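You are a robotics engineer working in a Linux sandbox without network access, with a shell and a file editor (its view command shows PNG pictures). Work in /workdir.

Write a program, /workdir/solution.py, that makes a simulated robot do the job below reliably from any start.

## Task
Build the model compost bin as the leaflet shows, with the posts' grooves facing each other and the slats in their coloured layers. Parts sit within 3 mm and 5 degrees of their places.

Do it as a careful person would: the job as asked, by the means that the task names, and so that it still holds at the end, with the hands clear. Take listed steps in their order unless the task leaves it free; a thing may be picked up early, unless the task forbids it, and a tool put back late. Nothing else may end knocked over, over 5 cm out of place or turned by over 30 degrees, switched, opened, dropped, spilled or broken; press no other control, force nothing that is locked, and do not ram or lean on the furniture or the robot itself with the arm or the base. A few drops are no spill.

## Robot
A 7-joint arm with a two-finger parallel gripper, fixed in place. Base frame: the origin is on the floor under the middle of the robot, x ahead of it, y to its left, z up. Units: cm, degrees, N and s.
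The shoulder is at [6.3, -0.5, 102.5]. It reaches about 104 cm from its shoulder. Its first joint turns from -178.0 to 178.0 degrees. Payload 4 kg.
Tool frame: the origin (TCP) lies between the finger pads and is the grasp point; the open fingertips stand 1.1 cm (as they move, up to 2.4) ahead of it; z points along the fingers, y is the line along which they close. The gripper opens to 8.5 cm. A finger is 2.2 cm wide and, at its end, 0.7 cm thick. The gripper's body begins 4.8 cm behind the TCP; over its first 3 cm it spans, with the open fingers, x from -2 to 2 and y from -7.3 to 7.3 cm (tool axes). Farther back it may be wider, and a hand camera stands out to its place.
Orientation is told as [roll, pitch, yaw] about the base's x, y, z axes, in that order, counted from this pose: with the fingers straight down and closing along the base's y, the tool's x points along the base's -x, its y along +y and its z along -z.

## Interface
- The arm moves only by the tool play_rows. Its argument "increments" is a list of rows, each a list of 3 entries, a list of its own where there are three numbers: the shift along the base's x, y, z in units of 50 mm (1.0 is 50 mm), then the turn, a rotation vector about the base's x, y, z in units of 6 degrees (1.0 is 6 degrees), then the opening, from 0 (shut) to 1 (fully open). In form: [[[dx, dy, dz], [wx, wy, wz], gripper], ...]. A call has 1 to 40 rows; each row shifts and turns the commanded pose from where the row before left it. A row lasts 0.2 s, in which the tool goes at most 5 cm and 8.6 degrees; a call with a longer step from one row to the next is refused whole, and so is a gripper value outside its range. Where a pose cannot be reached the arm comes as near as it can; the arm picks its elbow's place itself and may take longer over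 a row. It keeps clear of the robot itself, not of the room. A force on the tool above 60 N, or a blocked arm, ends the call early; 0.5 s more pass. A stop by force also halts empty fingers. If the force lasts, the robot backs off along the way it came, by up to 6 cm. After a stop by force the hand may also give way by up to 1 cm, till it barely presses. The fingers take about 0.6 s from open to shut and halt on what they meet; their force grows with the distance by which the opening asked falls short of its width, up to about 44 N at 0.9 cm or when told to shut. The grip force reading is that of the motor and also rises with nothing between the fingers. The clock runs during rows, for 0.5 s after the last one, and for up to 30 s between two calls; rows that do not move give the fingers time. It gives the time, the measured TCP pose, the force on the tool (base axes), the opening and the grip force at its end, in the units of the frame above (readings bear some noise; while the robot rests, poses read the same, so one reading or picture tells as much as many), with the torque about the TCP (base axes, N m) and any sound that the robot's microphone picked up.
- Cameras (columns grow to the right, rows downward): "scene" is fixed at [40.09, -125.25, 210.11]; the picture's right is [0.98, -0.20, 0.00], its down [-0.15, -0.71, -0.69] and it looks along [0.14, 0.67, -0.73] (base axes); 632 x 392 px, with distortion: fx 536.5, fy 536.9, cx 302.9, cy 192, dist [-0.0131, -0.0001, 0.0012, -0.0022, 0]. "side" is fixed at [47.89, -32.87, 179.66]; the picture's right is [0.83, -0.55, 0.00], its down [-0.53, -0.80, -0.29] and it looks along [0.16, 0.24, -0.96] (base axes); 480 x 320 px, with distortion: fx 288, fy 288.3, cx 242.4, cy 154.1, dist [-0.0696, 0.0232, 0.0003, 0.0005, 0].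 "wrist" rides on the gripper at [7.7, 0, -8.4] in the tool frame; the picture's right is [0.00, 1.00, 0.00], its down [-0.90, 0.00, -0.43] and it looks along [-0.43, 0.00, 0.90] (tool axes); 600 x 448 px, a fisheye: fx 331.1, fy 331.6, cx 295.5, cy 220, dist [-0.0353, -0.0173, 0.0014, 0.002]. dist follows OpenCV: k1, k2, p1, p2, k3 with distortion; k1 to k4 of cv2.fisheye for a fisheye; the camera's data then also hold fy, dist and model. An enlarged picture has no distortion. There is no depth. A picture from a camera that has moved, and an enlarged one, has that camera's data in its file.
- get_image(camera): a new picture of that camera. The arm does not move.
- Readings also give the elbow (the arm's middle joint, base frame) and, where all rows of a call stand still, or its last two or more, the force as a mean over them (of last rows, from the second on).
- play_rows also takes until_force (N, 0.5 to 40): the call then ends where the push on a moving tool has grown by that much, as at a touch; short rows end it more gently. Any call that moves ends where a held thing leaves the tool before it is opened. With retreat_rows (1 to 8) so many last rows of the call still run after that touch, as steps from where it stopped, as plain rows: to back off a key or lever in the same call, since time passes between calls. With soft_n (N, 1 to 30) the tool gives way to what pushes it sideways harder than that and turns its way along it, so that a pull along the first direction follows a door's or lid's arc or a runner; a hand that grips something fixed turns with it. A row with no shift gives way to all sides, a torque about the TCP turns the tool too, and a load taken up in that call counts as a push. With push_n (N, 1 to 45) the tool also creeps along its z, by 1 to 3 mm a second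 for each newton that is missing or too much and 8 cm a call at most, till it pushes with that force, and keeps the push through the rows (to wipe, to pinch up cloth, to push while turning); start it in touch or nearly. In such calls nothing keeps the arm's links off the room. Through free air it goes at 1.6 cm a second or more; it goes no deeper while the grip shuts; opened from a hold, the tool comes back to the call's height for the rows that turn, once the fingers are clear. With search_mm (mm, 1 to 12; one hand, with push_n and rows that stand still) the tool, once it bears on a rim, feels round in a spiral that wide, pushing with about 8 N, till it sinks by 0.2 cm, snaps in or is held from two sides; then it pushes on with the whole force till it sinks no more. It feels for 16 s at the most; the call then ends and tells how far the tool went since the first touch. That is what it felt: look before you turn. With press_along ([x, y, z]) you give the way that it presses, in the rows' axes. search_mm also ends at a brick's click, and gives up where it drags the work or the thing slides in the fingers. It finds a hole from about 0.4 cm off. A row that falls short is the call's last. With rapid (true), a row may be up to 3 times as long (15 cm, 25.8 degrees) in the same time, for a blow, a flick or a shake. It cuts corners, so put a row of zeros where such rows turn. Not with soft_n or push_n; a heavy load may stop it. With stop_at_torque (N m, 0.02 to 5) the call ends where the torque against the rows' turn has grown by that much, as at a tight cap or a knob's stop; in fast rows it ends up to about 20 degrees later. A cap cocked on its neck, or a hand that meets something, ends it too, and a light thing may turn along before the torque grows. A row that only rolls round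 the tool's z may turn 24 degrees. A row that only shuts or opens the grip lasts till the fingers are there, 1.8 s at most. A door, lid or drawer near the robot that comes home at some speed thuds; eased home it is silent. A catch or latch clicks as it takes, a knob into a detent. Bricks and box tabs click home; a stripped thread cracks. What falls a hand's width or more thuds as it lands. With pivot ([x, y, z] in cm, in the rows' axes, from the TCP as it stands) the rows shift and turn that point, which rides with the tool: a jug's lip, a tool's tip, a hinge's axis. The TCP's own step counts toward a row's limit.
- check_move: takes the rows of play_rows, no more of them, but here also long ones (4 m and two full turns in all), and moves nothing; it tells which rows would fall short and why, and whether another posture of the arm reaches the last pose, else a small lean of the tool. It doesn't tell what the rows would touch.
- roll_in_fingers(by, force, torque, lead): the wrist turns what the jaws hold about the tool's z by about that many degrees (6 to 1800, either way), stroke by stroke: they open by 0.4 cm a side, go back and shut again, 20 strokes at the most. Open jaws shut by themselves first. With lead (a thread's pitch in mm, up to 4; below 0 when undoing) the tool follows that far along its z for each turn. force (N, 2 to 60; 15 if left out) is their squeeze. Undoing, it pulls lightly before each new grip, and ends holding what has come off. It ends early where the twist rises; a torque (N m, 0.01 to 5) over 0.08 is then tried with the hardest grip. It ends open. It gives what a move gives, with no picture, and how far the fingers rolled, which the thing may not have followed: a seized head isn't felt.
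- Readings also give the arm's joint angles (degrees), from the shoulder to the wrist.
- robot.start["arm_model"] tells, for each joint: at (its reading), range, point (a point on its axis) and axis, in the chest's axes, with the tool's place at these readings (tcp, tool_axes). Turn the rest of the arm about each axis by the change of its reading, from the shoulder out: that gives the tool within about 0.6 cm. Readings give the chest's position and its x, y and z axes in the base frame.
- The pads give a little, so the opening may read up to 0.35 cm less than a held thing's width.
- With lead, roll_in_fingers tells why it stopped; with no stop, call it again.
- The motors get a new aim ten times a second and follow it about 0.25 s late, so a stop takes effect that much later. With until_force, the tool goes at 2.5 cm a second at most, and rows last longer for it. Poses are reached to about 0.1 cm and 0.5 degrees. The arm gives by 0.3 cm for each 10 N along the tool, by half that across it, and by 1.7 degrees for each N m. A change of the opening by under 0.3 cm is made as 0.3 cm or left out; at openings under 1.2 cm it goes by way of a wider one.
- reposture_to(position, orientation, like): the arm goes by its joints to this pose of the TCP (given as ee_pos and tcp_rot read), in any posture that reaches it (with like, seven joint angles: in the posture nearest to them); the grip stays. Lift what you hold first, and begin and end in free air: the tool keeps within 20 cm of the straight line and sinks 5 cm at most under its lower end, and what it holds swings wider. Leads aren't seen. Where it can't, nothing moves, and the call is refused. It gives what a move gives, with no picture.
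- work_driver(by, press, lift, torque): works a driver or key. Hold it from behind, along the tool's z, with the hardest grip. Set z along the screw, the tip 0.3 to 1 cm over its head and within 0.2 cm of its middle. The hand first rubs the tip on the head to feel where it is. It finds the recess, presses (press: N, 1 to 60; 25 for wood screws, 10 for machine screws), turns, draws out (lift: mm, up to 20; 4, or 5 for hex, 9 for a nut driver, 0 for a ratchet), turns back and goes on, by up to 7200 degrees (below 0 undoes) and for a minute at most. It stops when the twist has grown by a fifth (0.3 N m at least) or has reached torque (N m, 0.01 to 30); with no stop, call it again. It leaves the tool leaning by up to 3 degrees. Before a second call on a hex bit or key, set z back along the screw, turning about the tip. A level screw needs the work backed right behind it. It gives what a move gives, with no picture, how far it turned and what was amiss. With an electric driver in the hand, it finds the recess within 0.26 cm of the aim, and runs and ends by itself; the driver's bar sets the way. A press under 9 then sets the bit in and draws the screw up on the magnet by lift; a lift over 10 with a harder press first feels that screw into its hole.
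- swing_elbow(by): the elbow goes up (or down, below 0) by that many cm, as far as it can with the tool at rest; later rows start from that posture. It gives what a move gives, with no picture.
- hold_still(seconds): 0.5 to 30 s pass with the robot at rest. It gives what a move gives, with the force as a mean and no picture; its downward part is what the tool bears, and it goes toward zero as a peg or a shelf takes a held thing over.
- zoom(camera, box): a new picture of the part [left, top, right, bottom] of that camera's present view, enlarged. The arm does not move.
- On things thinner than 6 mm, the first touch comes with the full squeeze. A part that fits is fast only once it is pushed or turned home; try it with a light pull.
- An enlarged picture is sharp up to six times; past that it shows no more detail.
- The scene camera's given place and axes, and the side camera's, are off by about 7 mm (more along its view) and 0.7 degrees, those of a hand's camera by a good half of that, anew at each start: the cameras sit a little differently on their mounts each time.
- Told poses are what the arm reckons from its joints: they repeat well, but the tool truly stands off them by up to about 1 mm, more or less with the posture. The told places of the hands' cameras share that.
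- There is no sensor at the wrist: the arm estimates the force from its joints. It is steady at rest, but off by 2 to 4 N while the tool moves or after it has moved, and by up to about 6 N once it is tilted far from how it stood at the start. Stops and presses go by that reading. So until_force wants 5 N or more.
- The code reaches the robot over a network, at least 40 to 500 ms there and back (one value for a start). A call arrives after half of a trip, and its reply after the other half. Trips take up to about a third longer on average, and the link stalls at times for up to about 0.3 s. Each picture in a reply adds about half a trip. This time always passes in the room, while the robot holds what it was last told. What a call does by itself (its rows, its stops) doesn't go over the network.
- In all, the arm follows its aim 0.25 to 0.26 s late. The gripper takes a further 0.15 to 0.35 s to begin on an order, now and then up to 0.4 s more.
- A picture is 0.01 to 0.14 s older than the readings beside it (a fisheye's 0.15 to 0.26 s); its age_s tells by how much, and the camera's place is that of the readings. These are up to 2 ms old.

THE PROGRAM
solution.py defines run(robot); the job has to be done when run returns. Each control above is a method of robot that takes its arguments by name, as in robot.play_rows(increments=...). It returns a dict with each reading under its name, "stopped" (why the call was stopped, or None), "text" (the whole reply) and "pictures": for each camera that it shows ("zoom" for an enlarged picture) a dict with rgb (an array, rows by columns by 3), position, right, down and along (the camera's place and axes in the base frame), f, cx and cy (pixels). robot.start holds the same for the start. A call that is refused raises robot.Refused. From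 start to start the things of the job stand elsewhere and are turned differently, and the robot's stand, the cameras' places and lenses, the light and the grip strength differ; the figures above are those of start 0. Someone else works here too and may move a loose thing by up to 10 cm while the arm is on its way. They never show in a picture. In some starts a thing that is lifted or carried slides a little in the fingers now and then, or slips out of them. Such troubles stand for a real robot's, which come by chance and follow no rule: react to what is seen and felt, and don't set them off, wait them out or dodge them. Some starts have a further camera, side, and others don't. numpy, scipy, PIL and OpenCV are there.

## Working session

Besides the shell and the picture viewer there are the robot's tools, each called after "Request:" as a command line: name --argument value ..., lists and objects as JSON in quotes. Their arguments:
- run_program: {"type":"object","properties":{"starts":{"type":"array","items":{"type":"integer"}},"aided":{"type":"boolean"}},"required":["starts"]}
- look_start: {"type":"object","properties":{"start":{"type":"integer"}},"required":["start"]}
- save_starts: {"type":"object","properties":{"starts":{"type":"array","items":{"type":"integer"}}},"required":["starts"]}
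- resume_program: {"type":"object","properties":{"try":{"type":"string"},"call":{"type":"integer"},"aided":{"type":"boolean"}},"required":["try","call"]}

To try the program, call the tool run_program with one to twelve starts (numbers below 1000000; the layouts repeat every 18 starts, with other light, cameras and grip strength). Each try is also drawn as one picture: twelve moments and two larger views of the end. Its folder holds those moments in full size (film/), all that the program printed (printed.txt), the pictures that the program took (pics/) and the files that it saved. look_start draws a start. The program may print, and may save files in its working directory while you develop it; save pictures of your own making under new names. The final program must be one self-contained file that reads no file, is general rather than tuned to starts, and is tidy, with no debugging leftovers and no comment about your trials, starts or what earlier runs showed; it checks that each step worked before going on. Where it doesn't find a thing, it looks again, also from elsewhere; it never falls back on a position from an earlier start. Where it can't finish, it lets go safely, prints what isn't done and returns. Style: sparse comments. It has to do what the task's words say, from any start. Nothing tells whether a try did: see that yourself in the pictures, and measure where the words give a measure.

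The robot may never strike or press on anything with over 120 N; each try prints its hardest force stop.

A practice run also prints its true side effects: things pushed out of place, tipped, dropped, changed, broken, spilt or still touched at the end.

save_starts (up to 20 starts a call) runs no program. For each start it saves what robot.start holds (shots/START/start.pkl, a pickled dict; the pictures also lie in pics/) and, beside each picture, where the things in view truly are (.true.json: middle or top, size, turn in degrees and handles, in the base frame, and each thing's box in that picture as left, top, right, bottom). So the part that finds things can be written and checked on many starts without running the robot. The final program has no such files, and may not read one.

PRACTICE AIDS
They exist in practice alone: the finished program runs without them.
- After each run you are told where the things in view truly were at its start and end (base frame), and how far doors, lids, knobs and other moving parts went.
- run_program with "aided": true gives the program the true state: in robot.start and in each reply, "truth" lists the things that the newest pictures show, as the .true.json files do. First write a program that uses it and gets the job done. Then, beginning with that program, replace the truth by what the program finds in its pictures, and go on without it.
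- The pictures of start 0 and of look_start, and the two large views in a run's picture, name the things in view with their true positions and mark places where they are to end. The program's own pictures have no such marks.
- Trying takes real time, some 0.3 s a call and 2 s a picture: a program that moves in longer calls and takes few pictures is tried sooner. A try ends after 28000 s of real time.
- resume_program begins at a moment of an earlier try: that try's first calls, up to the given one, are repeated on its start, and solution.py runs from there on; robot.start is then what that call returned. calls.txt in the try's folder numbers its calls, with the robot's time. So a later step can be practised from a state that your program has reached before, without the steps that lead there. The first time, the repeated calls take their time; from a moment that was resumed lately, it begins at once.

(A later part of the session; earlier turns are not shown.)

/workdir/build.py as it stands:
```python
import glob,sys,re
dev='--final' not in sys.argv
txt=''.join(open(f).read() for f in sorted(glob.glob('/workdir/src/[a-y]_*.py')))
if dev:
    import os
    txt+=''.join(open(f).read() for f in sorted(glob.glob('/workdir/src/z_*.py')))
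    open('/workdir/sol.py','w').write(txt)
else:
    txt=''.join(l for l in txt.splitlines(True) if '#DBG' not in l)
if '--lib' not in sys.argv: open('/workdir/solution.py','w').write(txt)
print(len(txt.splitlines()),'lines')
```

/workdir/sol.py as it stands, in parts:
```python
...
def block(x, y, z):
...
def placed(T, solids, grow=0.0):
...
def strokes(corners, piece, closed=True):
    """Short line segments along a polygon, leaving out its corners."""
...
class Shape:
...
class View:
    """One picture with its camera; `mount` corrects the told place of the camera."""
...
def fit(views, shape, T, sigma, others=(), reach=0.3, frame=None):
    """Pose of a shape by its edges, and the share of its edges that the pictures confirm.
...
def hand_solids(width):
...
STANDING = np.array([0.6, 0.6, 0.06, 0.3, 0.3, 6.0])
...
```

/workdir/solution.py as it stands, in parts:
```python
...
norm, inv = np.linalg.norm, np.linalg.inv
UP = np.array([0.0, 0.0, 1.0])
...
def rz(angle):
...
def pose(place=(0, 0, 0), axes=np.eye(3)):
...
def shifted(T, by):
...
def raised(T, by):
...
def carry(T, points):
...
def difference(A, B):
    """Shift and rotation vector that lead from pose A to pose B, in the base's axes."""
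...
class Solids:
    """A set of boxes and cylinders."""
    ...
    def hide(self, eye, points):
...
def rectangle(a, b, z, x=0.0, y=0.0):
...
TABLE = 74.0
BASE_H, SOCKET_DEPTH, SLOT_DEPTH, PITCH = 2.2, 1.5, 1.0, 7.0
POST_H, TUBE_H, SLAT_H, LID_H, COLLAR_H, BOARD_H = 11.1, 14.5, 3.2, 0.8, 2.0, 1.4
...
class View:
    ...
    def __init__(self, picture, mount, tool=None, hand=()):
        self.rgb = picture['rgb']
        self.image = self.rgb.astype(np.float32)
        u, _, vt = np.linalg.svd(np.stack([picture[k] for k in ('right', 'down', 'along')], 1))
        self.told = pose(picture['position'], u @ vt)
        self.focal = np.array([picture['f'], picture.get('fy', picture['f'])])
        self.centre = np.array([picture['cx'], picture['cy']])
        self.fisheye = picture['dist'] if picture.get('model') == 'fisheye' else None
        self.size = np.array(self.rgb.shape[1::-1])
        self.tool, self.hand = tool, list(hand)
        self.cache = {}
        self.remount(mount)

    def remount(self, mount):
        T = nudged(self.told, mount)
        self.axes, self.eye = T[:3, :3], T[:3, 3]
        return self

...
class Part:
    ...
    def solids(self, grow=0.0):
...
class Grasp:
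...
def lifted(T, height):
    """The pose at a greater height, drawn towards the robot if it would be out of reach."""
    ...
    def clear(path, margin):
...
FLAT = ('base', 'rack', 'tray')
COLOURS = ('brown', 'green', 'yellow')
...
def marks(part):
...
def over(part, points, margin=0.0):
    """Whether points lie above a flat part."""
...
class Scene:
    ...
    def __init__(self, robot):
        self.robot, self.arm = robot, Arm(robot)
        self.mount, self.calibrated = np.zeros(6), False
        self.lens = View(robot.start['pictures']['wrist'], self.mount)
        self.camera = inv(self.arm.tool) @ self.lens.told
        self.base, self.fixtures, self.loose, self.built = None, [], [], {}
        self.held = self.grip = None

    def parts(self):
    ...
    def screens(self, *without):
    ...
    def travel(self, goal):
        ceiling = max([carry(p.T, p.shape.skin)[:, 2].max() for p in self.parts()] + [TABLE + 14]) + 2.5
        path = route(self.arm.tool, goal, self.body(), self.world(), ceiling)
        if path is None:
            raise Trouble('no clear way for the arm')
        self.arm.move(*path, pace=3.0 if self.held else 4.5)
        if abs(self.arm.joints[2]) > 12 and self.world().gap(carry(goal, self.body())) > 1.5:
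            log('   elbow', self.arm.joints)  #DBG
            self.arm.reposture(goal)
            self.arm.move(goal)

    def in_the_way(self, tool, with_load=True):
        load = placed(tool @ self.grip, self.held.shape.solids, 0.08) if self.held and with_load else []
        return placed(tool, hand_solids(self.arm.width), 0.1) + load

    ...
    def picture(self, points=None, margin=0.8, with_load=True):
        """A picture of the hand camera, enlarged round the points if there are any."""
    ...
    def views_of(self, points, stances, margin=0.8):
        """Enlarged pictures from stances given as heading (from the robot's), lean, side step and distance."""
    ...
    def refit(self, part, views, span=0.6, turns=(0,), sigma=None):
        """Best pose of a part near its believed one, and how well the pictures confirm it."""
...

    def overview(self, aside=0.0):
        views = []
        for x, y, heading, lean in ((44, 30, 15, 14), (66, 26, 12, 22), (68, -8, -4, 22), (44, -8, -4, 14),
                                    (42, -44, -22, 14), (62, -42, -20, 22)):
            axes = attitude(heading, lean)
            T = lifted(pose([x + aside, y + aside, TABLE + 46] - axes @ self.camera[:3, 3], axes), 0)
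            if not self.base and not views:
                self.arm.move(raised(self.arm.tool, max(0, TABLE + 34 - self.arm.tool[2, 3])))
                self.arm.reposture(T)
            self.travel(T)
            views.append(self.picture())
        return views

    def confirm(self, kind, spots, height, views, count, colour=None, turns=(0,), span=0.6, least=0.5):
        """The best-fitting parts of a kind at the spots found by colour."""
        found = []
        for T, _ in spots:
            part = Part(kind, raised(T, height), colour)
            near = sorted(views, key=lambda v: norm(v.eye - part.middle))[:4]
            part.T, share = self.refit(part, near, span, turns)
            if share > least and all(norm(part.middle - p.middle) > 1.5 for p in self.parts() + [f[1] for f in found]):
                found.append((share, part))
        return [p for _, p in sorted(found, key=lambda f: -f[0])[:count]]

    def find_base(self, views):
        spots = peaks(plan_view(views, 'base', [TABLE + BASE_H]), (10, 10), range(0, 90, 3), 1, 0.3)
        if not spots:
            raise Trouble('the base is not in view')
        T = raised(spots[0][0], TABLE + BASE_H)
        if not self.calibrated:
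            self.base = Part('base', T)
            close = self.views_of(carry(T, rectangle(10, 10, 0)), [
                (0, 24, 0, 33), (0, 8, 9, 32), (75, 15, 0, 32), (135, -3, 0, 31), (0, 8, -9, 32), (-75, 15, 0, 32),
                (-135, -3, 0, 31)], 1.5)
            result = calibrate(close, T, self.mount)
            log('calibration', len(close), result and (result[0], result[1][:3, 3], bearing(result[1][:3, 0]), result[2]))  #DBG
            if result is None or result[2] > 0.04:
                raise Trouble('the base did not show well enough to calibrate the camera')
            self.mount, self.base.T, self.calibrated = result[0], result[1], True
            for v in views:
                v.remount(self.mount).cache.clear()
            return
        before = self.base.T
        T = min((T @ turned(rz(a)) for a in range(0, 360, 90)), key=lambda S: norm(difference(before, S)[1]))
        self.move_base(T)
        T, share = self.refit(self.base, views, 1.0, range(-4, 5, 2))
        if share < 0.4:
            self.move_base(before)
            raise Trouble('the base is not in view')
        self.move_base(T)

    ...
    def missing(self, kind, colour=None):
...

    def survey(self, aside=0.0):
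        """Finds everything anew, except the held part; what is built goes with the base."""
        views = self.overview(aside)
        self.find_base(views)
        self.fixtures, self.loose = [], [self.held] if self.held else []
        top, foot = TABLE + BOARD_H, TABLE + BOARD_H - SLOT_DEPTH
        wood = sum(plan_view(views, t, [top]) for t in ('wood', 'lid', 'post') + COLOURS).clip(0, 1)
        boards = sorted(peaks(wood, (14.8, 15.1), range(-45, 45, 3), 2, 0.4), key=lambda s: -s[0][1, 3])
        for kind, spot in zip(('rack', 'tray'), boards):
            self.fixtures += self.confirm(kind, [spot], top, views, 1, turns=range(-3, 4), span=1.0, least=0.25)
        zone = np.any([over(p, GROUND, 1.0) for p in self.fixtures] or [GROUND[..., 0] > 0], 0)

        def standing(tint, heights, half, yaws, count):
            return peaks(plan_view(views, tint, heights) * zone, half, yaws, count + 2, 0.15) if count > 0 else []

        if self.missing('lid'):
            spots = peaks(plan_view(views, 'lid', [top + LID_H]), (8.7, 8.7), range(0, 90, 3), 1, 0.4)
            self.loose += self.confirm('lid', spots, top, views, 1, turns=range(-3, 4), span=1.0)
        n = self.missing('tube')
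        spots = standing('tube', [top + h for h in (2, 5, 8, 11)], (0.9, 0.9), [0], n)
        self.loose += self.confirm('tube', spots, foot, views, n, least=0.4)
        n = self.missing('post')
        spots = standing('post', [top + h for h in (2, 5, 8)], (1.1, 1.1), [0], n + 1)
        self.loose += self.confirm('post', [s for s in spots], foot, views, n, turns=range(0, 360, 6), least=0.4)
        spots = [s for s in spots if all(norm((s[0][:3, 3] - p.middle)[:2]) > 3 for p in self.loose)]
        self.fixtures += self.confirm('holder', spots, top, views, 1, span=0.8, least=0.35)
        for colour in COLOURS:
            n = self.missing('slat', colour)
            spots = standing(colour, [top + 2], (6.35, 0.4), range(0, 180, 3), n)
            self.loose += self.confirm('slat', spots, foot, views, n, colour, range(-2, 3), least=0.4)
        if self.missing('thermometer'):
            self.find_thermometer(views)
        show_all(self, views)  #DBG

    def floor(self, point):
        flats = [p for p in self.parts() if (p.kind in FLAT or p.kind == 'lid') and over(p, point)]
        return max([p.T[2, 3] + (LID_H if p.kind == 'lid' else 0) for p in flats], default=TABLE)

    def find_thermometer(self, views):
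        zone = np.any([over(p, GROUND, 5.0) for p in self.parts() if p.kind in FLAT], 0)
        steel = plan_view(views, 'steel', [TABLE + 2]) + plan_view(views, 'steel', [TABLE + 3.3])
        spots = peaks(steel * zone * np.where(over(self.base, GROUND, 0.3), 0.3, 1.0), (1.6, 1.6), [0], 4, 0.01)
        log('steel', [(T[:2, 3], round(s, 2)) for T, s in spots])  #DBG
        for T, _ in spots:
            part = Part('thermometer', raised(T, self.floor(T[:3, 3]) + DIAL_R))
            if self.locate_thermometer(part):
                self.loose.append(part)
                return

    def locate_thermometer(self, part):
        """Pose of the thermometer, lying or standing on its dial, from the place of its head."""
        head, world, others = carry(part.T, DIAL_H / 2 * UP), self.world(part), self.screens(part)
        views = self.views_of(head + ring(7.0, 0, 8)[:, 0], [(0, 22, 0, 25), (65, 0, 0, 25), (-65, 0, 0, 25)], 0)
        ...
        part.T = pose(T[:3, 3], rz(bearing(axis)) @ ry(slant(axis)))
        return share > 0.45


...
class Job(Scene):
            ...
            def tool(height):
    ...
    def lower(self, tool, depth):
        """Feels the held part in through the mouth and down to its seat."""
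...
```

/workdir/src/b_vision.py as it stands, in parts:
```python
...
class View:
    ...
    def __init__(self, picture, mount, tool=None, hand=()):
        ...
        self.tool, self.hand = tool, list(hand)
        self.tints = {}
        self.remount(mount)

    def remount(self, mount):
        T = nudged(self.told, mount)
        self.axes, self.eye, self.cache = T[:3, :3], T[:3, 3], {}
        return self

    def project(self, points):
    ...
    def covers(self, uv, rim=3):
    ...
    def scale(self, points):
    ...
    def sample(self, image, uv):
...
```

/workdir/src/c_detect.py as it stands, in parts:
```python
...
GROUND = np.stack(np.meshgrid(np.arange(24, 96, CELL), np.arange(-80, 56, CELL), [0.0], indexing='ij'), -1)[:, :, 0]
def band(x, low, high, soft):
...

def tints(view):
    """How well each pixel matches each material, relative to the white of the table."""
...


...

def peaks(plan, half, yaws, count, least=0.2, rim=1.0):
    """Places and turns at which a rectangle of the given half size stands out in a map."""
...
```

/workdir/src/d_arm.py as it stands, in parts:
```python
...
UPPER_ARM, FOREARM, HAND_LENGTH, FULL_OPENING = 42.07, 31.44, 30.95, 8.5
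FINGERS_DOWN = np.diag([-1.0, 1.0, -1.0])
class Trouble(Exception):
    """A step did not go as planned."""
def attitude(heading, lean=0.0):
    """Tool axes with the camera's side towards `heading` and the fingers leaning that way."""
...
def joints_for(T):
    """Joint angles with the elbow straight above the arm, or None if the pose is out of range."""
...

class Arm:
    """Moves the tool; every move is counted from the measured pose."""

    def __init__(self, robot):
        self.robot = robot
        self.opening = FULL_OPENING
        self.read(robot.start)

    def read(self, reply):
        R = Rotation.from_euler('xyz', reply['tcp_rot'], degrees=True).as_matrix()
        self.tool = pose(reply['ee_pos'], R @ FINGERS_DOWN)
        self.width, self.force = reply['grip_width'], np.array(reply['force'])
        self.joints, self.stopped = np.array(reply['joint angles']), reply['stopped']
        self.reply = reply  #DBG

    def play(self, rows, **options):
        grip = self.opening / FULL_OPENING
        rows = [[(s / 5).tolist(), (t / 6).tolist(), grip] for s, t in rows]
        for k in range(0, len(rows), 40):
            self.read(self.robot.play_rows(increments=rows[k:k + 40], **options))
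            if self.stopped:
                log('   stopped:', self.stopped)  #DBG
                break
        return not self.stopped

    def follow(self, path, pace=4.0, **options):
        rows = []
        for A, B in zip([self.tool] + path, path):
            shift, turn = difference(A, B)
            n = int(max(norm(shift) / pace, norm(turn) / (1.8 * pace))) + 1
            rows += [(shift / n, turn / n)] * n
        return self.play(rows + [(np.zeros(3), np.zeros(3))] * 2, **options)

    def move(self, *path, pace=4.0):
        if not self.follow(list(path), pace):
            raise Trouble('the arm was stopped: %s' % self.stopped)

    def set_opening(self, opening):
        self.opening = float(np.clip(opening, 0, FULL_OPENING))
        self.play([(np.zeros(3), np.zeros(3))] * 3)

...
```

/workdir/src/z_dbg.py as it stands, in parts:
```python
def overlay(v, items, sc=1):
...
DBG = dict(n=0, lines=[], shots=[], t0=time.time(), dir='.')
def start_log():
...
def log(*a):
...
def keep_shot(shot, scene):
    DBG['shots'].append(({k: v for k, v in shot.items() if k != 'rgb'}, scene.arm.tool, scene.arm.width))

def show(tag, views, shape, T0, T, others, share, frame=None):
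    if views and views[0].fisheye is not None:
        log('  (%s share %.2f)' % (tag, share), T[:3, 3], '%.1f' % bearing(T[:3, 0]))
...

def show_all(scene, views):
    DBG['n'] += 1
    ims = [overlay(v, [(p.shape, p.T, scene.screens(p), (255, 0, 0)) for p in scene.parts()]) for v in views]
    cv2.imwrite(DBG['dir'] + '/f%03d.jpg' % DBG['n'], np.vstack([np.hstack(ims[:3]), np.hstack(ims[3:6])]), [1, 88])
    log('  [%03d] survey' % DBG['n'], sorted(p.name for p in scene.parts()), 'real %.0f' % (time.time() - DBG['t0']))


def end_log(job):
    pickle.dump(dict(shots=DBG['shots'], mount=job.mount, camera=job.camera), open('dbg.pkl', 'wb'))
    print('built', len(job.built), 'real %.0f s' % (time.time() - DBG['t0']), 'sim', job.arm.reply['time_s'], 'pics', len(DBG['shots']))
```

```bash
cd /workdir && python - <<'EOF'
import re
p='src/c_detect.py'; s=open(p).read()
old=s[s.index("def tints(view):"):s.index("def peaks(")]
new='''def table_white(views):
    samples = []
    for v in views:
        uv = v.project(GROUND[60:300:4, 50:620:4] + TABLE * UP)
        samples.append(v.sample(v.image, uv)[v.covers(uv)])
    table = np.concatenate(samples)
    level = table.min(1)
    return np.median(table[(level >= np.percentile(level, 70)) & (level <= np.percentile(level, 92))], 0)


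def tint(view, white):
    """Notes how well each pixel matches each material, relative to the white of the table."""
    grain = max(1.0, view.focal[0] / 500)
    r, g, b = cv2.split((cv2.GaussianBlur(view.image, (0, 0), 0.7 * grain) + 2) / (white + 2))
    red, blue = np.log(r / g), np.log(b / g)
    neutral = band(red, -0.1, 0.1, 0.06) * band(blue, -0.14, 0.18, 0.08)
    busy = np.hypot(cv2.Sobel(g, -1, 1, 0), cv2.Sobel(g, -1, 0, 1)) * grain
    view.tints = {
        'base': neutral * band(g, 0.26, 0.62, 0.08),
        'tube': band(red, -0.25, 0.27, 0.1) * band(blue, -0.5, 0.4, 0.1) * band(g, -1, 0.29, 0.06),
        'wood': band(red, 0.05, 0.21, 0.05) * band(blue, -0.55, -0.16, 0.08) * band(g, 0.5, 2, 0.1),
        'post': band(red, 0.21, 0.55, 0.05) * band(blue, -1.2, -0.25, 0.1) * band(g, 0.2, 2, 0.1),
        'lid': band(red, -3, -0.3, 0.1) * band(blue, -0.62, 0.1, 0.1),
        'brown': band(red, 0.24, 0.75, 0.08) * band(g, -1, 0.38, 0.08),
        'green': band(red, -0.8, -0.12, 0.1) * band(blue, -4, -0.55, 0.1),
        'yellow': band(red, 0.04, 0.34, 0.08) * band(blue, -4, -0.7, 0.15) * band(g, 0.36, 2, 0.08),
        'steel': cv2.blur(cv2.erode(neutral * band(g, 0.3, 2, 0.1), np.ones((3, 3))) * np.clip(busy / 0.3 - 0.3, 0, 1),
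                          (int(7 * grain),) * 2).clip(0, 1),
    }
    return view


def unobstructed(view, z, solids):
    """The cells of a plane in whose direction the picture shows none of the solids."""
    points = GROUND[1::3, 1::3] + z * UP
    free = view.covers(view.project(points), 8)
    free[free] = ~Solids(solids).hide(view.eye, view.eye + 1.5 * (points[free] - view.eye))
    return cv2.resize(cv2.erode(free.astype(np.float32), np.ones((3, 3))), GROUND.shape[1::-1])


def plan_view(views, material, heights, known=()):
    """Map of a material over the table: where the pictures agree on it at the given heights."""
    total = weight = 1e-4
    for v, z in itertools.product(views, heights):
        if ('plan', z) not in v.cache:
            sharpness = np.minimum(v.scale(GROUND + z * UP) / 6, 2.0) ** 3
            v.cache['plan', z] = (v.project(GROUND + z * UP).astype(np.float32),
                                  (unobstructed(v, z, v.hand) * sharpness).astype(np.float32))
        uv, w = v.cache['plan', z]
        w = w * unobstructed(v, z, known) if known else w
        total, weight = total + w * np.sqrt(v.sample(v.tints[material], uv)), weight + w
    return ((total / (weight + 0.05)) ** 2).astype(np.float32)


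'''
s=s.replace(old,new); open(p,'w').write(s)

p='src/b_vision.py'; s=open(p).read()
s=s.replace("        self.cache = {}\n        self.remount(mount)\n","        self.tints = {}\n        self.remount(mount)\n")
s=s.replace("        self.axes, self.eye = T[:3, :3], T[:3, 3]\n","        self.axes, self.eye, self.cache = T[:3, :3], T[:3, 3], {}\n")
open(p,'w').write(s)

p='src/d_arm.py'; s=open(p).read()
old=s[s.index("class Arm:"):]
new='''class Arm:
    """Moves the tool; `aim` is the commanded pose and `tool` the measured one."""

    def __init__(self, robot):
        self.robot = robot
        self.opening = FULL_OPENING
        self.read(robot.start)
        self.aim = self.tool

    def read(self, reply):
        R = Rotation.from_euler('xyz', reply['tcp_rot'], degrees=True).as_matrix()
        self.tool = pose(reply['ee_pos'], R @ FINGERS_DOWN)
        self.width, self.force = reply['grip_width'], np.array(reply['force'])
        self.joints, self.stopped = np.array(reply['joint angles']), reply['stopped']
        self.reply = reply  #DBG

    def follow(self, path, pace=4.0, **options):
        """Goes through the poses at `pace` cm a row; returns False if something stopped it."""
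        rows, grip = [], self.opening / FULL_OPENING
        for A, B in zip([self.aim] + path, path + path[-1:] * 2):
            shift, turn = difference(A, B)
            n = int(max(norm(shift) / pace, norm(turn) / (1.8 * max(pace, 2.0)))) + 1
            rows += [[(shift / n / 5).tolist(), (turn / n / 6).tolist(), grip]] * n
        rows.append([[0, 0, 0], [0, 0, 0], grip])
        for k in range(0, len(rows), 40):
            self.read(self.robot.play_rows(increments=rows[k:k + 40], **options))
            note_reply(self.reply)  #DBG
            if self.stopped:
                self.aim = self.tool
                return False
        self.aim = path[-1]
        return True

    def move(self, *path, pace=4.0):
        """A move through free air."""
        for _ in range(3):
            if not self.follow(list(path), pace):
                raise Trouble('the arm was stopped: %s' % self.stopped)
            shift, turn = difference(self.aim, self.tool)
            if norm(shift) < 0.16 and norm(turn) < 0.8:
                return
            log('   off', shift, turn, self.joints)  #DBG
            self.aim, path = self.tool, path[-1:]
        if norm(shift) > 0.5 or norm(turn) > 2:
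            raise Trouble('the arm fell short of its goal')

    def settle(self, goal, points, tolerance):
        """Moves end a little off, by chance: steps aside and back till the points are over their marks."""
        wanted = carry(goal, points)
        for k in range(20):
            miss, limit = (carry(self.tool, points) - wanted) * [1, 1, 0], tolerance * (1 + k / 15)
            if norm(miss, axis=1).max() < limit:
                break
            if norm(miss - miss.mean(0), axis=1).max() > 0.7 * limit:
                aim = pose(self.aim[:3, 3], rz(0.3 * difference(self.tool, goal)[1][2]) @ self.aim[:3, :3])
                aside = pose(aim[:3, 3], rz((2.4 + k % 3 * 0.4) * (-1) ** k) @ aim[:3, :3])
            else:
                aim = shifted(self.aim, -0.4 * miss.mean(0))
                aside = shifted(aim, rz(137 * k) @ [0.5, 0, 0])
            if not self.follow([aside, aside, aim]):
                raise Trouble('the arm was stopped: %s' % self.stopped)
        log('   settled', k, '%.3f' % norm(miss, axis=1).max())  #DBG

    def set_opening(self, opening):
        self.opening = float(np.clip(opening, 0, FULL_OPENING))
        self.follow([self.aim] * 2)

    def raise_elbow(self):
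        if abs(self.joints[2]) > 28:
            log('   elbow', self.joints)  #DBG
            self.read(self.robot.swing_elbow(by=30))

    def reposture(self, T):
        angles = Rotation.from_matrix(T[:3, :3] @ FINGERS_DOWN).as_euler('xyz', degrees=True)
        self.read(self.robot.reposture_to(position=T[:3, 3].tolist(), orientation=angles.tolist(), like=joints_for(T).tolist()))
        self.aim = self.tool
'''
s=s.replace(old,new); open(p,'w').write(s)

p='src/f_scene.py'; s=open(p).read()
old=s[s.index("        self.arm.move(*path, pace=3.0 if self.held else 4.5)"):s.index("    def in_the_way")]
new='''        if len(path) > 3:
            self.arm.move(*path[:-1], pace=3.0 if self.held else 4.5)
            self.arm.raise_elbow()
            path = path[-1:]
        self.arm.move(*path, pace=3.0)

'''
s=s.replace(old,new)
old=s[s.index("    def overview(self"):s.index("    def find_base(")]
new='''    def overview(self, aside=0.0):
        views = []
        for x, y, heading in ((62, 20, 8), (64, -10, -4), (60, -38, -14)):
            axes = attitude(heading, 10)
            T = lifted(pose([x - aside, y + aside, TABLE + 50] - axes @ self.camera[:3, 3], axes), 0)
            if not self.base and not views:
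                self.arm.move(raised(self.arm.tool, max(0, TABLE + 34 - self.arm.tool[2, 3])))
                self.arm.reposture(T)
            self.travel(T)
            views.append(self.picture())
        self.white = table_white(views)
        return [tint(v, self.white) for v in views]

    def confirm(self, kind, spots, height, views, count, colour=None, turns=(0,), span=0.9, least=0.5):
        """The best-fitting parts of a kind at the spots found by colour."""
        found = []
        for T, score in spots:
            part = Part(kind, raised(T, height), colour)
            near = [v for v in views if v.covers(v.project(part.middle))]
            if near and not any(norm(part.middle - p.middle) < 1.5 for p in self.parts() if p.kind not in FLAT):
                part.T, share = self.refit(part, sorted(near, key=lambda v: -v.scale(part.middle))[:4], span, turns)
                log('      colour %.2f' % score, T[:2, 3])  #DBG
                if share > least:
                    found.append((share + score / 2, part))
        best = []
        for _, part in sorted(found, key=lambda f: -f[0]):
            if len(best) < count and all(norm(part.middle - p.middle) > 2.0 for p in best):
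                best.append(part)
        return best

'''
s=s.replace(old,new)
s=s.replace("                v.remount(self.mount).cache.clear()\n","                v.remount(self.mount)\n")
old=s[s.index("    def survey(self"):s.index("    def floor(self")]
new='''    def survey(self, aside=0.0):
        """Finds everything anew, except the held part; what is built goes with the base."""
        views = self.overview(aside)
        self.find_base(views)
        top, foot = TABLE + BOARD_H, TABLE + BOARD_H - SLOT_DEPTH
        wood = sum(plan_view(views, t, [top]) for t in ('wood', 'lid', 'post') + COLOURS).clip(0, 1)
        boards = sorted(peaks(wood, (14.8, 15.1), range(-45, 45, 3), 2, 0.4), key=lambda s: -s[0][1, 3])
        for T, _ in boards:
            corners = carry(T, rectangle(17, 17, top))
            views += [tint(v, self.white) for v in self.views_of(corners, [
                (0, 12, 0, 42), (0, 26, 9 + aside, 40), (0, 26, -9 + aside, 40), (0, -4, 0, 40)], 1.0)]
        self.fixtures, self.loose = [], [self.held] if self.held else []
        for kind, spot in zip(('rack', 'tray'), boards):
            self.fixtures += self.confirm(kind, [spot], top, views, 1, turns=range(-4, 5), span=2.0, least=0.25)
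        zone = np.any([over(p, GROUND, 1.0) for p in self.fixtures] or [GROUND[..., 0] > 0], 0)

        def standing(material, heights, half, yaws, count):
            return peaks(plan_view(views, material, heights) * zone, half, yaws, count + 1, 0.15) if count > 0 else []

        if self.missing('lid'):
            spots = peaks(plan_view(views, 'lid', [top + LID_H]), (8.7, 8.7), range(0, 90, 3), 1, 0.4)
            self.loose += self.confirm('lid', spots, top, views, 1, turns=range(-3, 4))
        n = self.missing('tube')
        spots = standing('tube', [top + h for h in (2, 5, 8, 11)], (0.9, 0.9), [0], n)
        self.loose += self.confirm('tube', spots, foot, views, n)
        n = self.missing('post')
        spots = standing('post', [top + h for h in (2, 5, 8)], (1.1, 1.1), [0], n + 1)
        self.loose += self.confirm('post', spots, foot, views, n, turns=range(0, 360, 6))
        spots = [s for s in spots if all(norm((s[0][:3, 3] - p.middle)[:2]) > 3 for p in self.loose)]
        self.fixtures += self.confirm('holder', spots, top, views, 1)
        for colour in COLOURS:
            n = self.missing('slat', colour)
            spots = standing(colour, [top + 2], (6.35, 0.4), range(0, 180, 3), n)
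            self.loose += self.confirm('slat', spots, foot, views, n, colour, range(-2, 3), least=0.4)
        if self.missing('thermometer'):
            self.find_thermometer(views)
        show_all(self, views)  #DBG

'''
s=s.replace(old,new)
old=s[s.index("        steel = plan_view(views, 'steel'"):s.index("        log('steel'")]
new='''        known = [s for p in self.parts() if p.kind not in ('rack', 'tray', 'lid') for s in p.solids(0.2)]
        steel = plan_view(views, 'steel', [TABLE + 1.2], known) + plan_view(views, 'steel', [TABLE + 3.3], known)
        spots = peaks(steel * zone, (1.6, 1.6), [0], 4, 0.01)
'''
s=s.replace(old,new)
s=s.replace("        self.held = self.grip = None\n","        self.held = self.grip = self.white = None\n")
s=s.replace("        return share > 0.45\n","        return share > 0.52\n")
open(p,'w').write(s)

p='src/z_dbg.py'; s=open(p).read()
s=s.replace('''    if views and views[0].fisheye is not None:''','''    if len(views) > 3 or views and views[0].fisheye is not None:''')
old=s[s.index("def show_all"):s.index("def end_log")]
new='''def show_all(scene, views):
    DBG['n'] += 1
    ims = [overlay(v, [(p.shape, p.T, scene.screens(p), (255, 0, 0)) for p in scene.parts()]) for v in views]
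    ims = [cv2.copyMakeBorder(im, 0, 600 - im.shape[0], 0, 600 - im.shape[1], 0) for im in ims]
    ims += [ims[0] * 0] * (-len(ims) % 4)
    cv2.imwrite(DBG['dir'] + '/f%03d.jpg' % DBG['n'], np.vstack([np.hstack(ims[k:k + 4]) for k in range(0, len(ims), 4)]), [1, 88])
    log('  [%03d] survey' % DBG['n'], sorted(p.name for p in scene.parts()), 'real %.0f' % (time.time() - DBG['t0']))
    DBG.setdefault('surveys', []).append([(p.kind, p.colour, p.T) for p in scene.parts()])


def note_reply(reply):
    extra = [l for l in reply['text'].splitlines() if any(w in l.lower() for w in ('sound', 'thud', 'click', 'short', 'left the', 'slid', 'slip'))]
    if reply['stopped'] or extra:
        log('   !! t %.1f' % reply['time_s'], reply['stopped'], extra)


'''
s=s.replace(old,new)
s=s.replace("mount=job.mount, camera=job.camera)","mount=job.mount, camera=job.camera, surveys=DBG.get('surveys'))")
s=s.replace("scene.arm.tool, scene.arm.width))","scene.arm.tool, scene.arm.width))")
open(p,'w').write(s)
EOF
python build.py && cat >> solution.py <<'EOF'


def run(robot):
    start_log()
    job = Job(robot)
    try:
        job.survey()
        print({k: job.missing(*k) for k in [('post',), ('tube',), ('lid',), ('thermometer',)] + [('slat', c) for c in COLOURS] if job.missing(*k)}, [p.kind for p in job.fixtures])
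    finally:
        end_log(job)
EOF
```

```text
1306 lines
```

Request:
run_program --starts '[0,7]'

```text
start 0: the program ran to its end; ended at 141 s after 59 calls; force stops 0; side effects: none; picture: runs/012_start0/film.png
truly, at the start (base frame, cm): compost bin base middle [64.1, -9.5, 75.1], turned -94.0 degrees; brown slat middle [73.5, 11.0, 76.0], turned -90.0 degrees; brown slat middle [78.5, 11.0, 76.0], turned -90.0 degrees; brown slat middle [53.5, 11.0, 76.0], turned -90.0 degrees; brown slat middle [58.5, 11.0, 76.0], turned -90.0 degrees; green slat middle [58.5, 26.7, 76.0], turned -90.0 degrees; green slat middle [63.5, 26.7, 76.0], turned -90.0 degrees; green slat middle [68.5, 26.7, 76.0], turned -90.0 degrees; green slat middle [68.5, 11.0, 76.0], turned -90.0 degrees; yellow slat middle [53.5, 26.7, 76.0], turned -90.0 degrees; yellow slat middle [78.5, 26.7, 76.0], turned -90.0 degrees; yellow slat middle [63.5, 11.0, 76.0], turned -90.0 degrees; yellow slat middle [73.5, 26.7, 76.0], turned -90.0 degrees; grooved post middle [53.0, -26.0, 79.9], turned -3.0 degrees; grooved post middle [52.7, -32.8, 79.9], turned -93.0 degrees; grooved post middle [52.3, -39.6, 79.9], turned 177.0 degrees
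truly, at the end (base frame, cm): compost bin base middle [64.1, -9.5, 75.1], turned -94.0 degrees; brown slat middle [73.5, 11.0, 76.0], turned -90.0 degrees; brown slat middle [78.5, 11.0, 76.0], turned -90.0 degrees; brown slat middle [53.5, 11.0, 76.0], turned -90.0 degrees; brown slat middle [58.5, 11.0, 76.0], turned -90.0 degrees; green slat middle [58.5, 26.7, 76.0], turned -90.0 degrees; green slat middle [63.5, 26.7, 76.0], turned -90.0 degrees; green slat middle [68.5, 26.7, 76.0], turned -90.0 degrees; green slat middle [68.5, 11.0, 76.0], turned -90.0 degrees; yellow slat middle [53.5, 26.7, 76.0], turned -90.0 degrees; yellow slat middle [78.5, 26.7, 76.0], turned -90.0 degrees; yellow slat middle [63.5, 11.0, 76.0], turned -90.0 degrees; yellow slat middle [73.5, 26.7, 76.0], turned -90.0 degrees; grooved post middle [53.0, -26.0, 79.9], turned -3.0 degrees; grooved post middle [52.7, -32.8, 79.9], turned -93.0 degrees; grooved post middle [52.3, -39.6, 79.9], turned 177.0 degrees
{('tube',): 1} ['rack', 'tray', 'holder']
built 0 real 126 s sim 141.2 pics 19

start 7: the program ran to its end; ended at 180 s after 67 calls; force stops 0; side effects: none; picture: runs/012_start7/film.png
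truly, at the start (base frame, cm): compost bin base middle [52.3, -9.0, 75.1], turned -175.0 degrees; brown slat middle [58.5, 11.0, 76.0], turned -90.0 degrees; brown slat middle [63.5, 11.0, 76.0], turned -90.0 degrees; brown slat middle [38.5, 11.0, 76.0], turned -90.0 degrees; brown slat middle [43.5, 11.0, 76.0], turned -90.0 degrees; green slat middle [43.5, 26.7, 76.0], turned -90.0 degrees; green slat middle [48.5, 26.7, 76.0], turned -90.0 degrees; green slat middle [53.5, 26.7, 76.0], turned -90.0 degrees; green slat middle [53.5, 11.0, 76.0], turned -90.0 degrees; yellow slat middle [38.5, 26.7, 76.0], turned -90.0 degrees; yellow slat middle [63.5, 26.7, 76.0], turned -90.0 degrees; yellow slat middle [48.5, 11.0, 76.0], turned -90.0 degrees; yellow slat middle [58.5, 26.7, 76.0], turned -90.0 degrees; grooved post middle [38.7, -25.9, 79.9], turned -8.0 degrees; grooved post middle [37.7, -32.6, 79.9], turned -98.0 degrees; grooved post middle [36.8, -39.3, 79.9], turned 172.0 degrees
truly, at the end (base frame, cm): compost bin base middle [52.3, -9.0, 75.1], turned -175.0 degrees; brown slat middle [58.5, 11.0, 76.0], turned -90.0 degrees; brown slat middle [63.5, 11.0, 76.0], turned -90.0 degrees; brown slat middle [38.5, 11.0, 76.0], turned -90.0 degrees; brown slat middle [43.5, 11.0, 76.0], turned -90.0 degrees; green slat middle [43.5, 26.7, 76.0], turned -90.0 degrees; green slat middle [48.5, 26.7, 76.0], turned -90.0 degrees; green slat middle [53.5, 26.7, 76.0], turned -90.0 degrees; green slat middle [53.5, 11.0, 76.0], turned -90.0 degrees; yellow slat middle [38.5, 26.7, 76.0], turned -90.0 degrees; yellow slat middle [63.5, 26.7, 76.0], turned -90.0 degrees; yellow slat middle [48.5, 11.0, 76.0], turned -90.0 degrees; yellow slat middle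 [58.5, 26.7, 76.0], turned -90.0 degrees; grooved post middle [38.7, -25.9, 79.9], turned -8.0 degrees; grooved post middle [37.7, -32.6, 79.9], turned -98.0 degrees; grooved post middle [36.8, -39.3, 79.9], turned 172.0 degrees
{} ['rack', 'tray', 'holder']
built 0 real 158 s sim 179.5 pics 20
```

```bash
cd /workdir; cat runs/012_start0/log.txt; grep -v "colour\|slat" runs/012_start7/log.txt
```

```text
   elbow [ 20.   40.4  28.8  65.6  -3.6  75.1 -80.7]
calibration 7 (array([-0.59, -0.21,  0.39, -0.37,  0.53,  0.39]), array([64.11, -9.39, 76.31]), np.float64(86.45055235880233), 0.011646467131957007)
  (refit rack share 0.69) [66.18 18.92 75.35] -0.0
      colour 0.84 [66.2 18.8]
  (refit tray share 0.47) [ 64.   -38.12  75.42] -3.0
      colour 0.72 [ 64.4 -37.8]
  (refit lid share 0.89) [ 69.22 -43.26  75.65] 87.1
      colour 0.87 [ 69.2 -43.2]
  (refit post share 0.89) [ 52.41 -39.48  74.49] 177.1
      colour 0.59 [ 52.8 -39.6]
  (refit post share 0.31) [ 72.67 -27.48  74.38] 45.5
      colour 0.54 [ 73.  -27.2]
  (refit post share 0.86) [ 53.08 -25.89  74.48] -2.8
      colour 0.48 [ 52.6 -26.2]
  (refit post share 0.78) [ 52.74 -32.72  74.48] -93.1
      colour 0.36 [ 52.6 -32.4]
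  (refit post share 0.85) [ 52.04 -46.28  74.49] -2.8
      colour 0.36 [ 52.2 -45.6]
  (refit post share 0.26) [ 67.98 -42.48  74.38] -164.6
      colour 0.21 [ 68.2 -42.2]
  (refit holder share 0.86) [ 73.39 -26.94  75.46] 0.0
      colour 0.54 [ 73.  -27.2]
  (refit brown slat share 0.69) [78.48 11.1  74.4 ] 90.1
      colour 0.79 [78.4 11.2]
  (refit brown slat share 0.65) [73.52 11.08 74.36] 90.0
      colour 0.74 [73.4 11.2]
  (refit brown slat share 0.46) [53.52 11.11 74.35] 90.0
      colour 0.70 [53.8 11.2]
  (refit brown slat share 0.54) [58.51 11.11 74.35] 90.0
      colour 0.67 [58.6 11.2]
  (refit green slat share 0.62) [68.51 26.75 74.42] 90.0
      colour 0.80 [68.4 26.8]
  (refit green slat share 0.67) [58.5  26.76 74.41] 89.7
      colour 0.80 [58.6 26.8]
  (refit green slat share 0.62) [63.52 26.75 74.43] 90.0
      colour 0.79 [63.6 26.8]
  (refit green slat share 0.57) [68.51 11.08 74.39] 90.0
      colour 0.79 [68.4 11.2]
  (refit yellow slat share 0.93) [78.49 26.73 74.39] 90.0
      colour 0.82 [78.4 26.8]
  (refit yellow slat share 0.86) [73.53 26.78 74.3 ] 90.0
      colour 0.80 [73.4 26.8]
  (refit yellow slat share 0.73) [63.52 11.08 74.32] 90.0
      colour 0.80 [63.6 11.2]
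  (refit yellow slat share 0.68) [53.52 26.77 74.38] 90.0
      colour 0.80 [53.6 26.8]
  (refit yellow slat share 0.28) [75.34 27.62 74.41] 58.4
      colour 0.16 [75.8 27.4]
steel [(array([84.6, 18.4]), 0.49), (array([ 68.8, -31. ]), 0.37), (array([73.4,  2. ]), 0.29), (array([84.6, 14.6]), 0.27)]
  [001] thermometer share 0.59 shot 19 [84.98 17.92 77.35] -72.1 moved [-0.06 -0.95  1.41  0.24 -0.11  1.46]
  [002] survey ['base', 'brown slat', 'brown slat', 'brown slat', 'brown slat', 'green slat', 'green slat', 'green slat', 'green slat', 'holder', 'lid', 'post', 'post', 'post', 'post', 'rack', 'thermometer', 'tray', 'yellow slat', 'yellow slat', 'yellow slat', 'yellow slat'] real 126
   elbow [  10.9   26.2   34.2   88.7  -17.8   68.2 -119.2]
calibration 6 (array([ 0.04, -0.33, -0.03, -0.09, -0.04,  0.26]), array([52.3 , -9.05, 76.28]), np.float64(5.117892125132681), 0.00792967412156995)
   elbow [-21.6  20.2  30.5  80.1 -12.8  70.3  10.3]
   elbow [  0.5   5.1  28.9 111.3   5.8  38.9 -18.2]
   elbow [-24.6   5.3  37.1 111.3 -17.7  40.8  29.8]
   elbow [-33.   49.   35.1  31.6 -25.9 107.1   9. ]
  (refit rack share 0.73) [51.2  18.82 75.33] -0.0
  (refit tray share 0.49) [ 48.99 -39.03  75.45] -7.9
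  (refit lid share 0.88) [ 54.13 -42.56  75.65] 63.3
  (refit tube share 0.90) [ 47.42 -27.1   74.47] 3.8
  (refit post share 0.80) [ 36.8  -39.33  74.47] 171.8
  (refit post share 0.84) [ 38.68 -25.83  74.45] -7.8
  (refit post share 0.34) [ 58.07 -29.18  74.38] 30.3
  (refit post share 0.85) [ 37.73 -32.59  74.46] -98.3
  (refit post share 0.84) [ 35.87 -46.06  74.48] -7.5
  (refit post share 0.23) [ 53.41 -42.26  74.38] -100.2
  (refit holder share 0.88) [ 58.8  -28.68  75.46] -0.0
steel [(array([ 57.2, -20.4]), 0.45), (array([ 56. , -24.2]), 0.26), (array([63.8, -7.6]), 0.25), (array([ 31. , -48.6]), 0.23)]
   elbow [  0.4  39.3  34.4  78.  -22.   69.2 -51.2]
  [001] thermometer share 0.83 shot 20 [ 55.99 -21.12  75.38] -3.9 moved [-0.01  0.03  0.18 -0.02  0.26 -3.91]
```

View /workdir/runs/012_start0/f002.jpg

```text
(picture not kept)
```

```bash
cd /workdir && cat > off.py <<'EOF'
from sol import *
import sol,glob,pickle,types
def load(run):
    d=pickle.load(open(f'/workdir/runs/{run}/dbg.pkl','rb'))
    files=[f for f in sorted(glob.glob(f'/workdir/runs/{run}/pics/*.png'),key=lambda f:int(f.split('/')[-1].split('_')[0])) if not f.split('/')[-1].startswith('000')]
    assert len(files)==len(d['shots']),(len(files),len(d['shots']))
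    def view(k):
        shot,tool,width=d['shots'][k][:3]
        return View(dict(shot,rgb=cv2.imread(files[k])[:,:,::-1].copy()),d['mount'],tool,placed(tool,hand_solids(width),0.1))
    d['view']=view; d['files']=files
    return d
def bare(d,survey=0):
    j=Job.__new__(Job); j.mount=d['mount']; j.camera=d['camera']; j.calibrated=True
    j.base=None; j.fixtures=[]; j.loose=[]; j.built={}; j.held=j.grip=None
    for kind,col,T in d['surveys'][survey]:
        p=Part(kind,T,col)
        if kind=='base': j.base=p
        elif kind in('rack','tray','holder'): j.fixtures.append(p)
        else: j.loose.append(p)
    return j
DBG['dir']='/workdir/view'
EOF
cat > t1.py <<'EOF'
from off import *
for run in ('012_start0','012_start7'):
    d=load(run); n=len(d['shots']); V=[d['view'](k) for k in list(range(3))+list(range(n-11,n-3))]
    print(n,[v.fisheye is not None for v in V])
    w=table_white(V[:3]); V=[tint(v,w) for v in V]
    m=plan_view(V,'tube',[77.4,80.4,83.4,86.4])
    print(w,[(T[:2,3],round(s,2)) for T,s in peaks(m,(0.9,0.9),[0],8,0.02)])
    v=V[-2]
    cv2.imwrite(f'view/{run}.png',np.hstack([v.rgb[:,:,::-1],np.repeat(v.tints['tube'][...,None]*255,3,2),np.repeat(v.tints['steel'][...,None]*255,3,2)]))
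    j=bare(d)
    for kind in('tray','rack'):
      p=[p for p in j.fixtures if p.kind==kind][0]
      for dx in (0,0.2,0.4,0.6):
        print(kind,dx,[round(fit(V[3:],Shape([block((-a,a),(-b,b),(-1.4,0))],[strokes(rectangle(a,b,0),2.0)]),p.T,STANDING,j.screens(p),0.6)[1],2) for a in[14.7+dx] for b in (15,15.2,15.4,15.6)])
EOF
python t1.py; python mont.py view/a.png 1 --h 400 view/012_start0.png view/012_start7.png
```

```text
19 [True, True, True, False, False, False, False, False, False, False, False]
[202.59 190.45 162.94] [(array([ 90.6, -48.6]), 0.31), (array([24.2, 20.6]), 0.22), (array([ 24., -11.]), 0.22), (array([ 57.2, -15.6]), 0.21), (array([24. ,  9.8]), 0.19), (array([24. ,  2.4]), 0.19), (array([24. , 13.2]), 0.19), (array([24., -3.]), 0.19)]
tray 0 [0.58, 0.91, 0.78, 0.67]
tray 0.2 [0.85, 0.85, 0.78, 0.5]
tray 0.4 [0.76, 0.86, 0.82, 0.69]
tray 0.6 [0.68, 0.89, 0.84, 0.71]
rack 0 [0.6, 0.78, 0.64, 0.58]
rack 0.2 [0.66, 0.77, 0.71, 0.56]
rack 0.4 [0.69, 0.81, 0.76, 0.51]
rack 0.6 [0.58, 0.72, 0.6, 0.44]
20 [True, True, True, False, False, False, False, False, False, False, False]
[224.53 220.74 210.81] [(array([ 47.4, -27.2]), 0.65), (array([ 29.6, -26. ]), 0.38), (array([29.4, 13.8]), 0.33), (array([ 24., -11.]), 0.32), (array([24. ,  3.6]), 0.29), (array([24. , -4.4]), 0.27), (array([24.,  8.]), 0.26), (array([26.8, 13.2]), 0.25)]
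tray 0 [0.56, 0.86, 0.61, 0.45]
tray 0.2 [0.71, 0.85, 0.6, 0.55]
tray 0.4 [0.6, 0.84, 0.64, 0.44]
tray 0.6 [0.52, 0.77, 0.57, 0.42]
rack 0 [0.6, 0.75, 0.67, 0.43]
rack 0.2 [0.67, 0.75, 0.65, 0.57]
rack 0.4 [0.67, 0.8, 0.76, 0.53]
rack 0.6 [0.56, 0.69, 0.65, 0.45][ WARN:0@5.131] global loadsave.cpp:1063 imwrite_ Unsupported depth image for selected encoder is fallbacked to CV_8U.
```

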